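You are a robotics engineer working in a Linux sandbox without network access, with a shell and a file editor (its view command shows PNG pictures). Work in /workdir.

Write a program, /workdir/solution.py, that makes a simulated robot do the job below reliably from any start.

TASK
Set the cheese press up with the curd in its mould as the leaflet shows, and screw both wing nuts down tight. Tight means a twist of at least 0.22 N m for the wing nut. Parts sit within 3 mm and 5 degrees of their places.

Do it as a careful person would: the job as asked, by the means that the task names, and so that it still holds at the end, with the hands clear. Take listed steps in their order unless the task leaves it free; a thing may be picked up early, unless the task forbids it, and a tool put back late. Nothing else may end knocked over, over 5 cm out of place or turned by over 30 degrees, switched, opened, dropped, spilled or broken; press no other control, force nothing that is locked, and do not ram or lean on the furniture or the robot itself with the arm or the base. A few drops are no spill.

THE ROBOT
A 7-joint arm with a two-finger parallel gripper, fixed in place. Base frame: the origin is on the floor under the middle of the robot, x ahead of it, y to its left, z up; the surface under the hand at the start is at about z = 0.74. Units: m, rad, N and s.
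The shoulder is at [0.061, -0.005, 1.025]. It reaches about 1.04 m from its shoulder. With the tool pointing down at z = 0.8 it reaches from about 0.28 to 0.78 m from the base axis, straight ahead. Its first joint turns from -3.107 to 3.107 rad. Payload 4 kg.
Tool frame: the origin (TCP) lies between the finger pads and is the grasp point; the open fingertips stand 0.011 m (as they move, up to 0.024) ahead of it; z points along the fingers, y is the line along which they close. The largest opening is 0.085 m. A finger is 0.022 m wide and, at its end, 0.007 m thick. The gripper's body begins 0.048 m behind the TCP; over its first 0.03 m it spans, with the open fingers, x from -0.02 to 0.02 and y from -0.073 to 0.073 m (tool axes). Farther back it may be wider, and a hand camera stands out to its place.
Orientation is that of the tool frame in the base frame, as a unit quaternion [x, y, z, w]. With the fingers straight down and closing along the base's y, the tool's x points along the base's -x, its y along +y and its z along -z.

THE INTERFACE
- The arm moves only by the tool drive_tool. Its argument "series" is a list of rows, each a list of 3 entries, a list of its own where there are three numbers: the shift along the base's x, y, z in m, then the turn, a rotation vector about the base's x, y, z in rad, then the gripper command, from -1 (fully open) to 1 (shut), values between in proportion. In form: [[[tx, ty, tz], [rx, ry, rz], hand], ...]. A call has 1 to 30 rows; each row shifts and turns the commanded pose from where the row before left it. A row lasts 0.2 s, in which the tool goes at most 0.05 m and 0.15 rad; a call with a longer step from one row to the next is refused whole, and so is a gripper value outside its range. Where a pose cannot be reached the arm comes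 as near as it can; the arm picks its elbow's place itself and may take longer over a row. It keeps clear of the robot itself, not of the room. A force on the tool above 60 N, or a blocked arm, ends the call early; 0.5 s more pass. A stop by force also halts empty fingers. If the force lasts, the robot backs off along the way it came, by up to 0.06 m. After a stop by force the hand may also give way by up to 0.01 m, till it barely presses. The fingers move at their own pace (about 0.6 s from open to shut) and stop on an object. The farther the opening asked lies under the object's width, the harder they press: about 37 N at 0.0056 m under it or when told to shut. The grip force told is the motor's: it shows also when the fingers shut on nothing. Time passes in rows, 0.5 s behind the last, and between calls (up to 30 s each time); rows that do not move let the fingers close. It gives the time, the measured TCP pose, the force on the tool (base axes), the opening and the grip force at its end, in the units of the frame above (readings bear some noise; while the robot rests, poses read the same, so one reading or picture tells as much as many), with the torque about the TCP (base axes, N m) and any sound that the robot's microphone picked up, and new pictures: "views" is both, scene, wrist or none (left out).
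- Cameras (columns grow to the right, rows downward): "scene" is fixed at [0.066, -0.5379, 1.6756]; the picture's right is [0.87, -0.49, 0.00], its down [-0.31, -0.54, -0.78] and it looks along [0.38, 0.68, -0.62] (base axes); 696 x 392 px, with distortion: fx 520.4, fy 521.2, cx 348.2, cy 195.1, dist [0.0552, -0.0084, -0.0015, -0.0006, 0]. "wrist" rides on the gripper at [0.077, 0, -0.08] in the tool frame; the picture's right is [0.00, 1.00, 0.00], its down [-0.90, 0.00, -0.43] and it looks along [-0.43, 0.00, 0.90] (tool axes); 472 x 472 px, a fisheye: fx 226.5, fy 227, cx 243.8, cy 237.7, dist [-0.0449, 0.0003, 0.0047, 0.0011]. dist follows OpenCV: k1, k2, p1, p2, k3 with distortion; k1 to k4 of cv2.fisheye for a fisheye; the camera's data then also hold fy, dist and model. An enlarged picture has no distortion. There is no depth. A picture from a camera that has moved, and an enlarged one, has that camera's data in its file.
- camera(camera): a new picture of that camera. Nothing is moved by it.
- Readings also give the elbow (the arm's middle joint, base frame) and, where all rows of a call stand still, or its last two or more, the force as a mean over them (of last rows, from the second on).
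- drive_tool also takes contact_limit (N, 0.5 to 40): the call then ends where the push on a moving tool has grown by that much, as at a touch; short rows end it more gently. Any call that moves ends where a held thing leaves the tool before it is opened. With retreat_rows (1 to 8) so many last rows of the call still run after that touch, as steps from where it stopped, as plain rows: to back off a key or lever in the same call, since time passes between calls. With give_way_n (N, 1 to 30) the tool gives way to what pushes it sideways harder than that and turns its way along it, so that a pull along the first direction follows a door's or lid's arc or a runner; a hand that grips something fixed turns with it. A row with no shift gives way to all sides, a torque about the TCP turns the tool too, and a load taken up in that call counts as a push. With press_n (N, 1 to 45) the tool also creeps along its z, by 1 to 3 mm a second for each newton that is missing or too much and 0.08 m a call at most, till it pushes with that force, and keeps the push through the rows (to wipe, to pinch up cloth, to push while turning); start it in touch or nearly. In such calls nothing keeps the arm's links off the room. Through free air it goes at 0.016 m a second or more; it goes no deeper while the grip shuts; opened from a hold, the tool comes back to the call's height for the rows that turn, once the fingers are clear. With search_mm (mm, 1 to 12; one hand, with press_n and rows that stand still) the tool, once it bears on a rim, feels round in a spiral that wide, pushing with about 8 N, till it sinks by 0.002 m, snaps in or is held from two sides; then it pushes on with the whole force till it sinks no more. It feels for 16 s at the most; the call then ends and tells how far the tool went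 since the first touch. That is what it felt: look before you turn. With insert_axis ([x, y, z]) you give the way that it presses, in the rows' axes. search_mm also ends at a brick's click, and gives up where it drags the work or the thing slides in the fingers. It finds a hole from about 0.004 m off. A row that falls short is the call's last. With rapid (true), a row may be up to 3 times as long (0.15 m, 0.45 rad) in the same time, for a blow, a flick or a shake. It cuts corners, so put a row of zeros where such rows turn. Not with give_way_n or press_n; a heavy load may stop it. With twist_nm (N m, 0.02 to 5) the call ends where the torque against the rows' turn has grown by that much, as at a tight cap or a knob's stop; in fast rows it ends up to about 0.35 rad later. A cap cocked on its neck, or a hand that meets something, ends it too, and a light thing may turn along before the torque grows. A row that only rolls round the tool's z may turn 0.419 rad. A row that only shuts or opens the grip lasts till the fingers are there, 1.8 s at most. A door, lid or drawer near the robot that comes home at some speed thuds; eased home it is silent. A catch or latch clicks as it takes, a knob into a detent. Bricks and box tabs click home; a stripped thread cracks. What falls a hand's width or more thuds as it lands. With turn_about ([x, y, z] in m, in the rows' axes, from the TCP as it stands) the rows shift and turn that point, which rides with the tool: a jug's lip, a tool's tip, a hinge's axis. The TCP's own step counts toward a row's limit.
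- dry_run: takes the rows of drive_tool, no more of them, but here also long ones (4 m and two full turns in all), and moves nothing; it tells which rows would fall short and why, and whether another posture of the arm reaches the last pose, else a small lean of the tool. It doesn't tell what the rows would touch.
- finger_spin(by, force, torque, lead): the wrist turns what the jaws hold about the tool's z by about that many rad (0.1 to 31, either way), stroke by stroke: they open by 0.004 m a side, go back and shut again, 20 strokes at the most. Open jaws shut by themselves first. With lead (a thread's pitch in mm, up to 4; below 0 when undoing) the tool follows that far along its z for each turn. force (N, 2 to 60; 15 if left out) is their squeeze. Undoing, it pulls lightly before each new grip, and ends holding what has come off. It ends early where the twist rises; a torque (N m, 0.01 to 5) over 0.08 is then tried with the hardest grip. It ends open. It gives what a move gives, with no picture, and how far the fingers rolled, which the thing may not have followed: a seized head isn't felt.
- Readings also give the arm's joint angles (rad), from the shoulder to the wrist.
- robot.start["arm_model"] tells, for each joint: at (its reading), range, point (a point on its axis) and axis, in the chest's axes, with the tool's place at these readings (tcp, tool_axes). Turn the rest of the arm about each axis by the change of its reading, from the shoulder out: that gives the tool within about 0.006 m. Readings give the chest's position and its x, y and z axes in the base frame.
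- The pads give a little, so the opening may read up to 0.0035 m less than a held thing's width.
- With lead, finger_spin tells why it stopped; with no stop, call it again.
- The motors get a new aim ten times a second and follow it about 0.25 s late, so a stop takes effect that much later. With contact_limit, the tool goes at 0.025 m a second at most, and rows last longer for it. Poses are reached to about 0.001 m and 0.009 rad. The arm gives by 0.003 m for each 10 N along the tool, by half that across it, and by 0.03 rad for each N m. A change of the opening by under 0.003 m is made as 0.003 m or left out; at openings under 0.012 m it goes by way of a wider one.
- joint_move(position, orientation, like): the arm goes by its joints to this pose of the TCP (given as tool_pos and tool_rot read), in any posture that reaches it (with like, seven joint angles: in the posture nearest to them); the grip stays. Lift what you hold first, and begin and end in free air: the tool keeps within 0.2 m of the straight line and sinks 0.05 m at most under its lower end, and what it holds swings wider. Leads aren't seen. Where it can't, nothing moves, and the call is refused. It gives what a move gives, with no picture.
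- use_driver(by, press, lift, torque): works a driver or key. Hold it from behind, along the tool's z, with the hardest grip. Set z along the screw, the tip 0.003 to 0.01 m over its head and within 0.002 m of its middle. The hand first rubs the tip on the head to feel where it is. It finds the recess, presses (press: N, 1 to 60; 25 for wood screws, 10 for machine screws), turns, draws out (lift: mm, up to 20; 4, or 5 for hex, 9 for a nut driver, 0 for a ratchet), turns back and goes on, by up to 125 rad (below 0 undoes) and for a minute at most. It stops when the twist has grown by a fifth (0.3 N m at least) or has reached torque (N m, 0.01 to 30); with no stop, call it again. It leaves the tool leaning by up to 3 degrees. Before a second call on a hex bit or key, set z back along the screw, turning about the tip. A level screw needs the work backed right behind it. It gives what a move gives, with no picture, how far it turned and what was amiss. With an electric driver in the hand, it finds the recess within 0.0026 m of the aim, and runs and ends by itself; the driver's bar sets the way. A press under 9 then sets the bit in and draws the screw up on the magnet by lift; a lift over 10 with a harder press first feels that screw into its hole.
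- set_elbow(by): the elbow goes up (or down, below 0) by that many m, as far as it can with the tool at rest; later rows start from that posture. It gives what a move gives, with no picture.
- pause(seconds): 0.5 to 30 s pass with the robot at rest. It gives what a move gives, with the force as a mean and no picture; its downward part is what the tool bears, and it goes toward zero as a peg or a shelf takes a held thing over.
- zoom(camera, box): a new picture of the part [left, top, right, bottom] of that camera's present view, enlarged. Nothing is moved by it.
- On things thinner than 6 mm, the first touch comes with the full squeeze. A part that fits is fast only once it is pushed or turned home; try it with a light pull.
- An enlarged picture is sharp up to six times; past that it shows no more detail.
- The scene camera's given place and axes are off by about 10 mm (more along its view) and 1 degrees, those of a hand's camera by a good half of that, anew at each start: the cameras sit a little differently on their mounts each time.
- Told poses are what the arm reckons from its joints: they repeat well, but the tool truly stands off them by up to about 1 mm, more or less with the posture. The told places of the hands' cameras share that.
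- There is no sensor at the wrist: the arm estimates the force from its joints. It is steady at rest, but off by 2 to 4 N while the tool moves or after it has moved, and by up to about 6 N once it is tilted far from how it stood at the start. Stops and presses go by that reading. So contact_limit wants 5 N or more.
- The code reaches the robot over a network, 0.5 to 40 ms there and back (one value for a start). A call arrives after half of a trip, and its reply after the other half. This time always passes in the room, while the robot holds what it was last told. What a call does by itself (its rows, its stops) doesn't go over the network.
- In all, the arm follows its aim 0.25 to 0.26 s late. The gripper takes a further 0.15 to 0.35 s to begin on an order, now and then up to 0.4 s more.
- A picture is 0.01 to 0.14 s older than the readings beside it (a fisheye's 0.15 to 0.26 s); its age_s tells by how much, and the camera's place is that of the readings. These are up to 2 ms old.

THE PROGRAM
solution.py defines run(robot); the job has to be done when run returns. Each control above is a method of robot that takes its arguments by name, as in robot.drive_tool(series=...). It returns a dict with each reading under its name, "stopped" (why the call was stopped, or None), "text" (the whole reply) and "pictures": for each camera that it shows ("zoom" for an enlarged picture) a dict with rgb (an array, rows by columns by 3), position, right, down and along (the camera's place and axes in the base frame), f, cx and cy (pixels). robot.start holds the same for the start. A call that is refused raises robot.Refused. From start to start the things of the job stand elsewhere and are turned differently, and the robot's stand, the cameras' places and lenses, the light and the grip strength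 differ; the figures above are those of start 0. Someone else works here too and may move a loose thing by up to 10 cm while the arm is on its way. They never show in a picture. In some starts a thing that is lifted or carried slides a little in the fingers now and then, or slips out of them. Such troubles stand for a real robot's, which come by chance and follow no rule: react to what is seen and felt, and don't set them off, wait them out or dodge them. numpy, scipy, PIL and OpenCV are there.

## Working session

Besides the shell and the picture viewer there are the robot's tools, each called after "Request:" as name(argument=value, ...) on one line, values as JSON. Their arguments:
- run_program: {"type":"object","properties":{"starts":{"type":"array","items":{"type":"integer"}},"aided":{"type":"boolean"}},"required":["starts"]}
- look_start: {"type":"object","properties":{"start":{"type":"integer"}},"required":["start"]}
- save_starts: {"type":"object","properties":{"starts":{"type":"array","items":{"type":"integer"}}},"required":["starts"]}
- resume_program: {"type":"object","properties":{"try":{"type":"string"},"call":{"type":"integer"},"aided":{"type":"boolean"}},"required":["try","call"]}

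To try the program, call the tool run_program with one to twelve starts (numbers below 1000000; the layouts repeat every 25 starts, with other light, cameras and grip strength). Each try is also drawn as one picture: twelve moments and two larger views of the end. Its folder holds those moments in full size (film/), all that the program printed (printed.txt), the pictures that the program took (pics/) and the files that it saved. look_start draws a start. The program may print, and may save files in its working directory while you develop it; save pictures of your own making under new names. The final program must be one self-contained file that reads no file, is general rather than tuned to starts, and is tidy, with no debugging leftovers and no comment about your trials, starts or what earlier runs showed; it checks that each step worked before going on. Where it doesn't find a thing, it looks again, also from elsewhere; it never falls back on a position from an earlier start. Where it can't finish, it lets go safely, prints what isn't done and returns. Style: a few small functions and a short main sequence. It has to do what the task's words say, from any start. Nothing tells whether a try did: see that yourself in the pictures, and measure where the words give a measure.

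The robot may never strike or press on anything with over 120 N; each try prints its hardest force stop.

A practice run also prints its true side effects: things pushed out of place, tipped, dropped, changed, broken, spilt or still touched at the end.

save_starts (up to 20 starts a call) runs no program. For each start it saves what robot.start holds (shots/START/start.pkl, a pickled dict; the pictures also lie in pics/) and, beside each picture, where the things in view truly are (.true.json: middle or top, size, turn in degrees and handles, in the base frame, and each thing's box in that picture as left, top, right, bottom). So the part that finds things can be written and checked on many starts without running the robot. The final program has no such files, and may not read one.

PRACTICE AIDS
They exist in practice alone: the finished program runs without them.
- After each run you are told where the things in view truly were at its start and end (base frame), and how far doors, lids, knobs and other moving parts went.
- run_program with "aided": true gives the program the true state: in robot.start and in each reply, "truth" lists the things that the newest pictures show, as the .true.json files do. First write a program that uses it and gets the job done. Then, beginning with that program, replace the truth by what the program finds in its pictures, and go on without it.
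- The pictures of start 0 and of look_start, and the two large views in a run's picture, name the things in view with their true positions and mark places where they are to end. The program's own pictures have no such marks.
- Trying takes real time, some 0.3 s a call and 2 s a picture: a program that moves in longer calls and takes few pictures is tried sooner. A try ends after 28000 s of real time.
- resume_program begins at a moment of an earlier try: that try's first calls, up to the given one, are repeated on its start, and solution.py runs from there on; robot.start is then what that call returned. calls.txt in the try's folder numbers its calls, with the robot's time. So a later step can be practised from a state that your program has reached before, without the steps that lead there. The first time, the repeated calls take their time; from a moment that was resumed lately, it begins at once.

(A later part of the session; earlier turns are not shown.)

```bash
cd /workdir; cat src/d_view.py src/e_fit.py
```

```text
# ---------------------------------------------------------------- pictures

MOUNT = frame([0.0769, 0, -0.081], -0.4451 * Y) @ frame(turn=np.pi / 2 * Z)
FAINT = 0.02


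def sample(image, pixels):
    if not pixels.size:
        return np.zeros(pixels.shape[:-1] + image.shape[2:])
    flat = np.clip(pixels, -9, 9999).astype(np.float32).reshape(-1, pixels.shape[-2], 2)
    return cv2.remap(image, flat, None, cv2.INTER_LINEAR).reshape(pixels.shape[:-1] + image.shape[2:])


def lens_of(picture):
    return np.array([[picture["f"], 0, picture["cx"]], [0, picture["fy"], picture["cy"]], [0, 0, 1]]), np.array(picture["dist"])


def tool_of(picture):
    axes = np.array([picture["right"], picture["down"], picture["along"]]).T
    return frame(picture["position"], Rotation.from_matrix(axes).as_rotvec()) @ inverse(MOUNT)


class View:
    """An enlarged picture of the hand camera, with the hand's pose and opening at that moment."""

    def __init__(self, picture, mount, opening):
        self.tool = tool_of(picture)
        self.camera = self.tool @ mount
        self.focal, self.centre = picture["f"], np.array([picture["cx"], picture["cy"]])
        colour = cv2.GaussianBlur(picture["rgb"].astype(np.float32), (0, 0), 0.9) + 25
        self.tone, self.level = np.log(colour), cv2.GaussianBlur(colour, (0, 0), 3)
        self.slopes = [cv2.Sobel(colour, -1, *order, scale=1 / 8) for order in ((1, 0), (0, 1))]
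        self.clear = np.pad(np.ones(np.subtract(self.tone.shape[:2], 2), np.float32), 1)
        for solid in hand_shape(opening, shorter=0.0045):
            outline = cv2.convexHull(self.pixels(apply(self.tool, np.vstack(solid.rings))).astype(np.int32))
            cv2.fillConvexPoly(self.clear, outline, 0)
        self.clear = cv2.erode(self.clear, np.ones((7, 7)))
        self.opening = opening
        self.raw = picture

    def pixels(self, points):
        rays = (points - self.camera[:3, 3]) @ self.camera[:3, :3]
        return self.focal * rays[..., :2] / np.maximum(rays[..., 2:], 0.005) + self.centre

    def shows(self, points):
        return sample(self.clear, self.pixels(points)) > 0.99

    def contrast(self, pixels, across, offsets=0):
        """How fast the colour changes in those directions, at or beside those pixels."""
        slope = sum(sample(self.slopes[k], pixels + offsets) * across[..., k:k + 1] for k in (0, 1))
        return np.linalg.norm(slope / (sample(self.level, pixels) + 1e-6), axis=-1)


class Eye:
    """The hand camera, with its true place on the hand once that is measured."""

    def __init__(self, robot, arm):
        self.robot, self.arm = robot, arm
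        self.lens = robot.start["pictures"]["wrist"]
        self.mount = MOUNT

    def whole(self):
        self.arm.rest()
        return self.robot.camera(camera="wrist")["pictures"]["wrist"]

    def zoom(self, middle, half):
        """An enlarged picture of a square that is given by the slopes of its rays."""
        corners = np.clip(middle + half * np.array([[-1, -1], [1, -1], [1, 1], [-1, 1]]), -2, 2)
        u, v = cv2.fisheye.distortPoints(corners[None].astype(float), *lens_of(self.lens))[0].T
        box = np.clip([max(u[0], u[3]), max(v[0], v[1]), min(u[1], u[2]), min(v[2], v[3])], 0, len(self.lens["rgb"]) - 1)
        self.arm.rest()
        picture = self.robot.zoom(camera="wrist", box=[int(edge) for edge in box])["pictures"]["zoom"]
        return View(picture, self.mount, self.arm.reading["width"])

    def look(self, point, radius):
        """An enlarged picture of a ball of that radius round the point."""
        ray = apply(inverse(self.arm.pose @ self.mount), point)
        return self.zoom(ray[:2] / ray[2], max(0.15, radius * np.linalg.norm(ray) / ray[2] ** 2))


# ---------------------------------------------------------------- fitting shapes to pictures

def sight_lines(points, eye, length):
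    ways = (eye - points) / np.linalg.norm(eye - points, axis=1, keepdims=True)
    return points[:, None] + ways[:, None] * np.r_[0.001:0.02:0.0015, 0.02:length:0.003][:, None]


def own_edges(shape, pose, eye):
    """The shape's edge points, in its own frame, that it does not itself hide from the eye."""
    eye = apply(inverse(pose), eye)
    edges = np.vstack([solid.edges(eye) for solid in shape])
    return edges[distance(shape, np.eye(4), sight_lines(edges[:, :3], eye, 0.13)).min(axis=1) > -0.0002]


def visible_edges(shape, pose, view, others=()):
    """Those of its edge points that are in the picture, behind neither the hand nor the other parts."""
    eye = view.camera[:3, 3]
    edges = own_edges(shape, pose, eye)
    edges = edges[view.shows(apply(pose, edges[:, :3]))]
    for other in others:
        lines = sight_lines(apply(pose, edges[:, :3]), eye, max(0.13, other.place[2] + other.size - pose[2, 3]))
        edges = edges[distance(other.shape, other.pose, lines).min(axis=1) > -0.0002]
    return edges


def drawn(edges, pose, view):
    """Where edge points fall in the picture, the directions across them, and their pixels to the metre."""
    points = apply(pose, edges[:, :3])
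    pixels = view.pixels(points)
    along = view.pixels(apply(pose, edges[:, :3] + 1e-4 * edges[:, 3:])) - pixels
    across = along[:, ::-1] * [1, -1] / (np.linalg.norm(along, axis=1, keepdims=True) + 1e-9)
    return pixels, across, view.focal / apply(inverse(view.camera), points)[:, 2]


def nearest_edges(edges, pose, view, reach):
    """For each edge point: the picture's edge next to it, the direction across, and how much it counts."""
    pixels, across, scale = drawn(edges, pose, view)
    steps = np.linspace(-2.5, 2.5, 51)
    spans = across * np.maximum(reach * scale, 1.0)[:, None]
    profile = view.contrast(pixels[:, None], across[:, None], spans[:, None] * steps[:, None])
    profile = np.sqrt(ndimage.gaussian_filter1d(profile ** 2, 4, axis=1))
    left, middle, right = profile[:, :-2], profile[:, 1:-1], profile[:, 2:]
    merit = middle * np.exp(-steps[1:-1] ** 2) * (middle > left) * (middle >= right)
    best = np.arange(len(edges)), merit.argmax(axis=1)
    fine = 0.05 * (left[best] - right[best]) / np.minimum(left[best] - 2 * middle[best] + right[best], -1e-9)
    found = pixels + spans * (steps[1:-1][best[1]] + np.clip(fine, -0.05, 0.05))[:, None]
    return found, across / np.linalg.norm(spans, axis=1, keepdims=True), merit[best] / (merit[best] + FAINT)


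def adjust(shape, place, views, spread, reaches, others=()):
    """Finds the small changes, each of about its spread, that lay the shape's edges on those seen.

    place(changes) gives the shape's pose, and may also move the views' cameras.
    """
    spread = np.asarray(spread, float)
    changes = np.zeros(len(spread))
    for reach in reaches:
        pose = place(changes * spread)
        edges = [visible_edges(shape, pose, view, others) for view in views]

        def pixels(trial):
            pose = place(trial * spread)
            return np.vstack([view.pixels(apply(pose, some[:, :3])) for view, some in zip(views, edges)])

        for _ in range(4):
            slopes = np.array([pixels(changes + step) for step in 0.01 * np.eye(len(spread))])
            now, pose = pixels(changes), place(changes * spread)
            seen = [nearest_edges(some, pose, view, reach) for some, view in zip(edges, views)]
            found, across, weight = (np.concatenate(column) for column in zip(*seen))
            gaps, slopes = ((found - now) * across).sum(axis=1), ((slopes - now) / 0.01 * across).sum(axis=2)
            weight = weight / (1 + (gaps / 0.6) ** 2)
            changes += np.linalg.solve(slopes * weight @ slopes.T + np.eye(len(spread)), slopes @ (weight * gaps) - changes)
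    return place(changes * spread)


def outline_marks(shape, pose, views, others):
    """How well the pictures show an edge at each edge point, up to 1, and how much outline the point stands for."""
    marks, shares = [], []
    for view in views:
        pixels, across, scale = drawn(visible_edges(shape, pose, view, others), pose, view)
        crossing, running = view.contrast(pixels, across) ** 2, view.contrast(pixels, across[:, ::-1] * [1, -1]) ** 2
        marks.extend((crossing - running) / (crossing + running + FAINT ** 2))
        shares.extend(1 / np.exp(-(cdist(pixels, pixels) / (0.0015 * scale)) ** 2).sum(axis=0))
    return np.array(marks), np.array(shares)


def agreement(shape, pose, views, others=()):
    """How well the shape's edges show in the pictures, from 0 to 1."""
    marks, shares = outline_marks(shape, pose, views, others)
    return marks @ shares / max(shares.sum(), 20)


def best_fit(shape, guesses, views, spread, reach, others=(), axes=np.eye(3)):
    """Fits the shape from each guess, and keeps the pose that explains most outline, less that guess's doubt."""
    fits = []
    for doubt, guess in guesses:
        pose = adjust(shape, lambda changes: nudged(guess, changes, axes), views, spread, np.geomspace(reach, 0.0005, 4), others)
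        marks, shares = outline_marks(shape, pose, views, others)
        fits.append(((marks - 0.2 - doubt) @ shares, pose))
    return max(fits, key=lambda fit: fit[0])[1]
```

```bash
cd /workdir; cat src/f_find.py src/g_plan.py
```

```text
# ---------------------------------------------------------------- finding things

# For each part: points on a face that shows from above, that face's tone (red less green, blue less
# green, green; as logarithms) and how much this tone may differ.
WING_FACES = np.array([(x * side, y, z) for x, z in ((0.013, 0.011), (0.016, 0.017)) for y in (-0.002, 0.002) for side in (-1, 1)])
FACES = {
    "base": (circle(0.07, 0.022)[:, :3] * [1.25, 0.84, 1], (0.04, -0.05, 4.55), (0.08, 0.1, 0.5)),
    "dish": (circle(0.02, 0.005), (0.09, -0.13, 5.15), (0.08, 0.1, 0.4)),
    "mould": (circle(0.02, 0.06), (0.26, -0.26, 4.05), (0.2, 0.2, 0.5)),
    "curd": (circle(0.012, 0.038), (0.11, -0.23, 5.2), (0.08, 0.1, 0.4)),
    "follower": (circle(0.019, 0.012), (0.26, -0.35, 4.9), (0.09, 0.14, 0.45)),
    "pusher": (circle(0.012, 0.036), (0.28, -0.21, 4.45), (0.13, 0.15, 0.55)),
    "bar": (circle(0.01, 0.018), (0.26, -0.35, 4.95), (0.09, 0.15, 0.45)),
    "washer": (circle(0.009, 0.008), (0.8, -0.11, 4.35), (0.3, 0.14, 0.6)),
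    "nut": (WING_FACES, (0.2, -0.65, 5.0), (0.25, 0.45, 0.9)),
    "board": (circle(0.02, 0.008), (0.3, -0.42, 4.75), (0.09, 0.12, 0.4)),
}
OUTLINE_HEIGHT = {"base": 0.023, "dish": 0.022, "mould": 0.06, "curd": 0.043, "follower": 0.012, "pusher": 0.036,
                  "bar": 0.018, "washer": 0.008, "nut": 0.01, "board": 0.008}
TURNS = {"base": np.arange(0, np.pi, 0.06), "bar": np.arange(0, np.pi, 0.05), "nut": np.arange(0, 2 * np.pi, 0.17)}
ON_ITS_SIDE = frame(0.00875 * Z, np.pi / 2 * X)
ON_A_TOP = np.array([0.005, 0.005, 0.0004, 0.003, 0.003, 0.1])
IN_THE_HAND = np.array([0.002, 0.0005, 0.002, 0.015, 0.03, 0.015])
CELL = 0.0015


class Part:
    def __init__(self, name, pose):
        self.name, self.shape, self.pose = name, SHAPES[name], pose
        self.size = np.linalg.norm(np.vstack(self.clouds()) - self.place, axis=1).max()

    @property
    def place(self):
        return self.pose[:3, 3]

    def clouds(self):
        """Points on each of its solids."""
        return [apply(self.pose, np.vstack([solid.edges(eye)[:, :3] for eye in (X, Y)])[::2]) for solid in self.shape]


def level_grid(middle, reach, cell):
    steps = np.arange(-reach, reach, cell)
    return middle + np.stack(np.broadcast_arrays(steps, steps[:, None], 0.0), axis=-1)


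def line_chart(views, middle, reach):
    """The edges seen on the level through middle, from above; a complex number holds each one's doubled angle."""
    grid, lines, count = level_grid(middle, reach, CELL), 0, 0
    for view in views:
        tone = sample(view.tone, view.pixels(grid))
        slope = (cv2.Sobel(tone, -1, 1, 0) + 1j * cv2.Sobel(tone, -1, 0, 1)) / 8
        seen = cv2.erode(view.shows(grid).astype(np.uint8), np.ones((3, 3)))
        lines += seen * (slope ** 2).sum(axis=2) / ((np.abs(slope) ** 2).sum(axis=2) + 0.03 ** 2)
        count += seen
    return ndimage.gaussian_filter(lines / np.maximum(count, 1), 0.8), grid


def likely_poses(name, views, middle, reach):
    """Poses on the table at which the part's outline shows best, each with its score."""
    rest, level = ON_ITS_SIDE if name == "nut" else np.eye(4), OUTLINE_HEIGHT[name]
    edges = own_edges(SHAPES[name], rest, 9 * Z)
    points, ways = apply(rest, edges[:, :3]), edges[:, 3:] @ rest[:3, :3].T
    flat = (abs(points[:, 2] - level) < 0.0055) & (abs(ways[:, 2]) < 0.5)
    points, ways = points[flat, :2] @ [1, 1j] / CELL, ways[flat, :2] @ [1, 1j]
    size = int(abs(points).max()) + 2
    lines, grid = line_chart(views, np.r_[middle[:2], TABLE + level], reach + size * CELL)
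    turns, scores = TURNS.get(name, [0.0]), []
    for turn in turns:
        kernel, spots = np.zeros((2 * size + 1,) * 2, complex), points * np.exp(1j * turn) + size * (1 + 1j)
        np.add.at(kernel, (np.rint(spots.imag).astype(int), np.rint(spots.real).astype(int)), -(ways * np.exp(1j * turn)) ** 2)
        scores.append(sum(cv2.filter2D(half(lines).astype(np.float32), -1, half(kernel) / len(points)) for half in (np.real, np.imag)))
    best, turned = np.max(scores, axis=0), np.argmax(scores, axis=0)
    peaks = (best == ndimage.maximum_filter(best, 11)) & (np.linalg.norm(grid[..., :2] - middle[:2], axis=2) < reach)
    found = sorted(zip(*np.nonzero(peaks)), key=lambda at: -best[at])[:40]
    return [(best[at], frame(grid[at] - level * Z, turns[turned[at]] * Z) @ rest) for at in found]


def off_colour(name, pose, views):
    """How far the part's face is from its usual colour: about 0 for a match, up to 1."""
    face, usual, leeway = FACES[name]
    points = apply(pose, face[:, :3])
    tones = np.vstack([sample(view.tone, view.pixels(points))[view.shows(points)] for view in views])
    if not len(tones):
        return 0.3
    red, green, blue = np.median(tones, axis=0)
    return min(1.0, 0.15 * (((np.array([red - green, blue - green, green]) - usual) / leeway) ** 2).sum())


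def curd_rests(top, board):
    """Ways in which the curd may rest with its top at about this place, each with a doubt.

    It stands on the table or on its board, or leans on the board's edge, which tips it away from the board.
    """
    away = (top - board.place) * [1, 1, 0] if board else X
    far, way = np.linalg.norm(away), np.arctan2(away[1], away[0])
    rests = [(0.2 * (far < 0.063), 0.038, 0, way), (0.1 * (far > 0.05), 0.046, 0, way),
             (0.2 * (not 0.048 < far < 0.08), 0.0425, np.interp(far, [0.056, 0.061, 0.074], [0.31, 0.25, 0.165]), way)]
    rests += [(0.08, 0.043, 0.25, turn) for turn in ALL_ROUND[::3]]
    return [(doubt, frame([*top[:2], TABLE + height], tilt * heading(turn + np.pi / 2)) @ frame(-0.038 * Z))
            for doubt, height, tilt, turn in rests]


def settled(name, pose, views, others):
    """The part's exact pose, from a rough one."""
    if name != "curd":
        return best_fit(SHAPES[name], [(0, pose)], views, ON_A_TOP, 0.005, others)
    guesses = curd_rests(pose[:3, 3], next((other for other in others if other.name == "board"), None))
    return best_fit(SHAPES[name], guesses, views, [0.003, 0.003, 0.0006, 0.02, 0.02, 0.1], 0.003, others)


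def in_the_open(place, views, room):
    """Whether no wall or board hides this place from all of the pictures."""
    lines = [np.linspace(view.camera[:3, 3], place + 0.02 * Z, 60) for view in views]
    return not len(room) or any(cdist(line, room).min() > 0.013 for line in lines)


def find(name, views, middle, reach, others=(), room=()):
    """The best match for the part near middle, away from the other parts, with its score."""
    guesses = [(score - off_colour(name, pose, views), pose) for score, pose in likely_poses(name, views, middle, reach)
               if all(distance(other.shape, other.pose, pose[:3, 3] + 0.005 * Z) > 0.006 for other in others if other.name != "board")]
    matches = [(0.0, None)]
    for _, pose in sorted(guesses, key=lambda guess: -guess[0]):
        near = [view for view in views if view.shows(np.vstack(Part(name, pose).clouds())).mean() > 0.2]
        if near and in_the_open(pose[:3, 3], near, room):
            pose = settled(name, pose, near, others)
            matches.append((agreement(SHAPES[name], pose, near, others) - off_colour(name, pose, near), pose))
        if len(matches) > 3 or matches[-1][0] > 0.7:
            break
    return max(matches, key=lambda match: match[0])


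def stereo_points(first, second, mount):
    """Points of the room, from two fisheye pictures that were taken a few centimetres apart."""
    greys = [cv2.cvtColor(shot["rgb"], cv2.COLOR_RGB2GRAY) for shot in (first, second)]
    here = cv2.goodFeaturesToTrack(greys[0], 4000, 0.001, 3)
    there = cv2.calcOpticalFlowPyrLK(*greys, here, None, winSize=(13, 13))[0]
    back = cv2.calcOpticalFlowPyrLK(*greys[::-1], there, None, winSize=(13, 13))[0]
    cameras, rays = [tool_of(shot) @ mount for shot in (first, second)], []
    for shot, camera, pixels in zip((first, second), cameras, (here, there)):
        slopes = cv2.fisheye.undistortPoints(pixels, *lens_of(shot))[:, 0]
        rays.append(np.c_[slopes, np.ones(len(slopes))] @ camera[:3, :3].T)
    normal, step = np.cross(*rays), (cameras[1] - cameras[0])[:3, 3]
    size = np.linalg.norm(normal, axis=1) + 1e-9
    depth = (np.cross(step, rays[1]) * normal).sum(axis=1) / size ** 2
    good = (np.linalg.norm(back - here, axis=2)[:, 0] < 0.3) & (abs(normal @ step) / size < 0.002) & (depth > 0.1)
    return (cameras[0][:3, 3] + rays[0] * depth[:, None])[good]


def grain_at(shot, mount, points):
    """The fine texture of a fisheye picture, brought to even strength, where these points would show."""
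    grey = np.log(shot["rgb"].sum(axis=2, dtype=np.float32) + 60)
    fine = cv2.GaussianBlur(grey, (0, 0), 1.2) - cv2.GaussianBlur(grey, (0, 0), 3)
    rays = apply(inverse(tool_of(shot) @ mount), points)
    slopes = rays[..., :2] / np.maximum(rays[..., 2:], 0.001)
    pixels = cv2.fisheye.distortPoints(slopes.reshape(1, -1, 2), *lens_of(shot)).reshape(slopes.shape)
    return sample(fine / np.sqrt(cv2.GaussianBlur(fine ** 2, (0, 0), 5) + 1e-5), pixels) * (np.linalg.norm(slopes, axis=-1) < 1.6)


def wall_points(pairs, mount, middle, cloud):
    """Points on the upright plane near middle on which the pairs of pictures agree best; none if they do not agree."""
    grid, chart, best = level_grid(middle, 0.6, 0.005), 0, (0.55, np.zeros((0, 3)))
    for pair in pairs:
        for height in np.arange(0.03, 0.26, 0.008):
            one, other = (grain_at(shot, mount, grid + height * Z) for shot in pair)
            chart += np.dstack([2 * one * other, (one ** 2 + other ** 2) * (one * other != 0)])
    distances, along = np.arange(0.15, 0.6, 0.004), np.arange(-0.7, 0.7, 0.014)[:, None]
    for way in np.radians(np.arange(360)):
        lines = distances[:, None, None] * heading(way) + along * heading(way + np.pi / 2)
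        alike, seen = sample(chart, (lines[:, 20:-20, :2] + 0.6) / 0.005).sum(axis=1).T
        hidden = ((cloud - middle) @ heading(way) > distances[:, None] + 0.03).mean(axis=1)
        scores = alike / (seen + 400) - hidden
        best = max(best, (scores.max(), middle + lines[scores.argmax()]), key=lambda wall: wall[0])
    return np.vstack([best[1] + height * Z for height in np.arange(0, 0.66, 0.02)])


def board_points(cloud):
    """Evenly spread points on the steep boards that the cloud shows, such as the leaflet, down to the table."""
    chance, faces = np.random.default_rng(0), [np.zeros((0, 3))]
    while len(cloud) > 100:
        a, b, c = cloud[chance.integers(len(cloud), size=(3, 1500))]
        normals = np.cross(b - a, c - a)
        normals /= np.linalg.norm(normals, axis=1, keepdims=True) + 1e-12
        gaps = abs(normals @ cloud.T - (normals * a).sum(axis=1, keepdims=True))
        steep = np.linalg.norm(normals[:, :2], axis=1) > 0.6
        gap = gaps[((gaps < 0.007).sum(axis=1) * steep).argmax()]
        on, cloud = cloud[gap < 0.01], cloud[gap > 0.025]
        if len(on) < 100:
            break
        middle = on.mean(axis=0)
        normal = np.linalg.svd(on - middle, full_matrices=False)[2][2]
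        along = np.cross(normal, Z) / np.linalg.norm(normal[:2])
        up = np.cross(along, normal)
        ends = np.percentile((on - middle) @ along, [1, 99]) + [-0.025, 0.025]
        rises = (np.arange(TABLE, np.percentile(on[:, 2], 99) + 0.02, 0.015) - middle[2]) / up[2]
        faces.append(np.array([middle + far * along + rise * up for far in np.arange(*ends, 0.015) for rise in rises]))
    return np.vstack(faces)


def room_points(pairs, mount, middle):
    """Points on the wall and the boards that stand round middle."""
    cloud = np.vstack([stereo_points(*pair, mount) for pair in pairs])
    cloud = cloud[(np.linalg.norm(cloud - middle, axis=1) < 0.5) & (cloud[:, 2] > TABLE + 0.05)]
    wall = wall_points(pairs, mount, middle, cloud)
    return np.vstack([wall, board_points(cloud[cdist(cloud, wall).min(axis=1, initial=1) > 0.05])])


def in_fingers(name, pose, views, others, slides):
    """The pose of a held part, which may have slid down or turned between the pads, and how well it shows.

    A small part's distance from the camera is poorly told by its size, so that is taken from where it sat.
    """
    shape, tool, eye = SHAPES[name], views[0].tool, views[0].camera[:3, 3]
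    if name == "curd":
        across = (inverse(pose) @ tool)[:, 1]
        shape = [Placed(solid, np.eye(4) - 0.088 * np.outer(across, across)) for solid in shape]
    pads = apply(tool, 0.012 * Z)
    guesses = [(0.02 * bool(slide) + 0.12 * bool(pitch), frame(pads - slide * Z, pitch * tool[:3, 1]) @ shifted(pose, -pads))
               for slide in slides for pitch in (0, -0.2, 0.2)]
    seen = best_fit(shape, guesses, views, IN_THE_HAND, 0.0018, others, tool[:3, :3])
    score = agreement(shape, seen, views, others)
    if name in ("dish", "bar"):
        return seen, score
    middle = apply(seen, own_edges(shape, seen, eye)[:, :3]).mean(axis=0)
    ray, moved = (middle - eye) / np.linalg.norm(middle - eye), middle - apply(pose @ inverse(seen), middle)
    too_far, sunk = np.linalg.lstsq(np.vstack([np.c_[ray, -Z], [0.15, 0]]), np.r_[moved, 0], rcond=None)[0]
    return shifted(seen, -ray * (too_far if 0.002 < sunk < 2 * max(slides) else moved @ ray)), score


# ---------------------------------------------------------------- planning

# For each part: its width in the fingers, the opening asked to hold it, the openings to take it and to
# let it go, and how high the fingertips stay over its underside.
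GRIPS = {
    "dish": (0.004, 0.0, 0.03, 0.02, None),
    "mould": (0.057, 0.052, 0.077, 0.07, 0.038),
    "curd": (0.047, 0.0445, 0.07, 0.06, 0.024),
    "follower": (0.018, 0.01, 0.04, 0.026, 0.016),
    "pusher": (0.04, 0.032, 0.06, 0.052, 0.02),
    "bar": (0.03, 0.022, 0.05, 0.042, 0.003),
    "washer": (0.025, 0.017, 0.045, 0.036, 0.0015),
    "nut": (0.0414, 0.033, 0.06, 0.054, 0.0015),
}
OVERHEAD = 0.99
CRASH = 30


def pitched_grasp(width, height, pitch):
    """The hand astride the z axis, closing along y and leant about it, with its lowest corner at that height."""
    tips = np.array([0.012 * np.sin(pitch), 0, height + 0.011 * abs(np.sin(pitch))])
    return hand_pose(tips, 0, lean_toward(0, pitch)) @ frame(-fingertip(width) * Z)


def spins_of(name, pose):
    """The turns of a part about its own axis that make no difference at this pose."""
    return [0, np.pi] if name == "bar" or (name == "nut" and pose[2, 2] < 0.7) else ALL_ROUND


def grasps(part, seat):
    """The hand's poses in the part's frame, each with a price.

    A lying nut that is to be stood up is gripped so that the camera will then be on top of the hand.
    """
    width, height = GRIPS[part.name][0], GRIPS[part.name][4]
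    if part.name == "dish":
        rim = frame([0, 0.0525, 0.022], -0.45 * X) @ frame(0.011 * Z)
        return [(0, rim @ hand_pose(0 * Z, yaw)) for yaw in (0, np.pi)]
    pitches, frames = [0, 8, 16, 24, 32, 40, -10, -20], [np.eye(4)]
    if part.name == "nut" and part.pose[2, 2] > 0.7:
        frames = [frame(0.008 * Z, np.pi / 2 * Z)]
    elif part.name == "nut":
        frames = [inverse(ON_ITS_SIDE) @ frame(-0.0157 * Y, yaw * Z) for yaw in (-np.pi / 2, np.pi / 2)]
        if seat[2, 2] > 0.7:
            pitches, frames = [0, -12, -24, -36], frames[:1]
    return [(4 * pitch ** 2 - 2 * min(pitch, 0) * (part.name != "nut"), own @ pitched_grasp(width, height, pitch))
            for pitch in np.radians(pitches) for own in frames]


def backed_off(pose, by=0.03):
    return pose @ frame(-by * Z)


def overhead(pose):
    return pulled_in(shifted(pose, max(0.0, OVERHEAD - pose[2, 3]) * Z))


class Clutter:
    """The points round a place that the hand has to keep clear of, and the poses at which it has failed."""

    def __init__(self, room, parts, place, barred=()):
        self.barred = barred
        clouds = [room] + [cloud for part in parts for cloud in part.clouds()]
        clouds = [cloud[np.linalg.norm(cloud - place, axis=1) < 0.42] for cloud in clouds]
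        clouds = [np.vstack([clouds[0], 9 * Z])] + [cloud for cloud in clouds[1:] if len(cloud)]
        self.points, self.starts = np.vstack(clouds), np.cumsum([0] + [len(cloud) for cloud in clouds[:-1]])

    def gaps(self, shape, pose):
        """The gap to each solid, to the room (less a margin for its rough measure) and to the table."""
        gaps = np.minimum.reduceat(distance(shape, pose, self.points), self.starts)
        lowest = min(apply(pose, np.vstack(solid.rings))[:, 2].min() for solid in WRIST)
        return np.r_[gaps[0] - 0.012, gaps[1:], lowest - TABLE - 0.005]

    def price(self, shape, pose):
        gaps = self.gaps(shape, pose)
        failures = sum(np.linalg.norm(pose - failed) < 0.4 for failed in self.barred)
        return ((np.maximum(0.016 - gaps, 0) / 0.008) ** 2).sum() + CRASH * (gaps < 0.001).sum() + 5 * failures


def best_pose(poses, clutter, opening):
    """The pose that is easiest to reach and has most room, after its price."""
    shape, best = hand_shape(opening) + WRIST, (np.inf, 0)
    prices = [strain(pose) + strain(shifted(pose, 0.05 * Z)) / 4 for pose in poses]
    for index in np.argsort(prices):
        if prices[index] < best[0]:
            crowding = max(clutter.price(shape, pose) for pose in (poses[index], backed_off(poses[index])))
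            best = min(best, (prices[index] + crowding, index))
    return best[0], poses[best[1]]


def flight(start, goal, room, opening):
    """Poses from one overhead pose to another; the hand turns where there is most room for it."""
    here, there = start[:3, 3], goal[:3, 3]
    middle = (here + there) / 2
    shape, clutter, best = hand_shape(opening) + WRIST, Clutter(room, [], middle), (np.inf, None)
    for via in (middle, here, there, middle - 0.1 * heading(bearing(middle)), middle + 0.1 * heading(bearing(middle))):
        before, after = shifted(start, via - here), shifted(goal, via - there)
        for long_way in (False, True):
            poses = route(start, before) + route(before, after, long_way=long_way) + route(after, goal)
            poses = [pulled_in(pose) for pose in poses]
            price = 0.02 * len(poses) + max(map(strain, poses))
            if price < best[0]:
                price += max(clutter.price(shape, pose) for pose in poses[::3])
                best = min(best, (price, poses), key=lambda choice: choice[0])
    if max(clutter.gaps(shape, pose)[0] < -0.012 for pose in best[1][3:] + best[1][-1:]):
        raise Missed("there is no free way for the hand")
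    return best[1]
```

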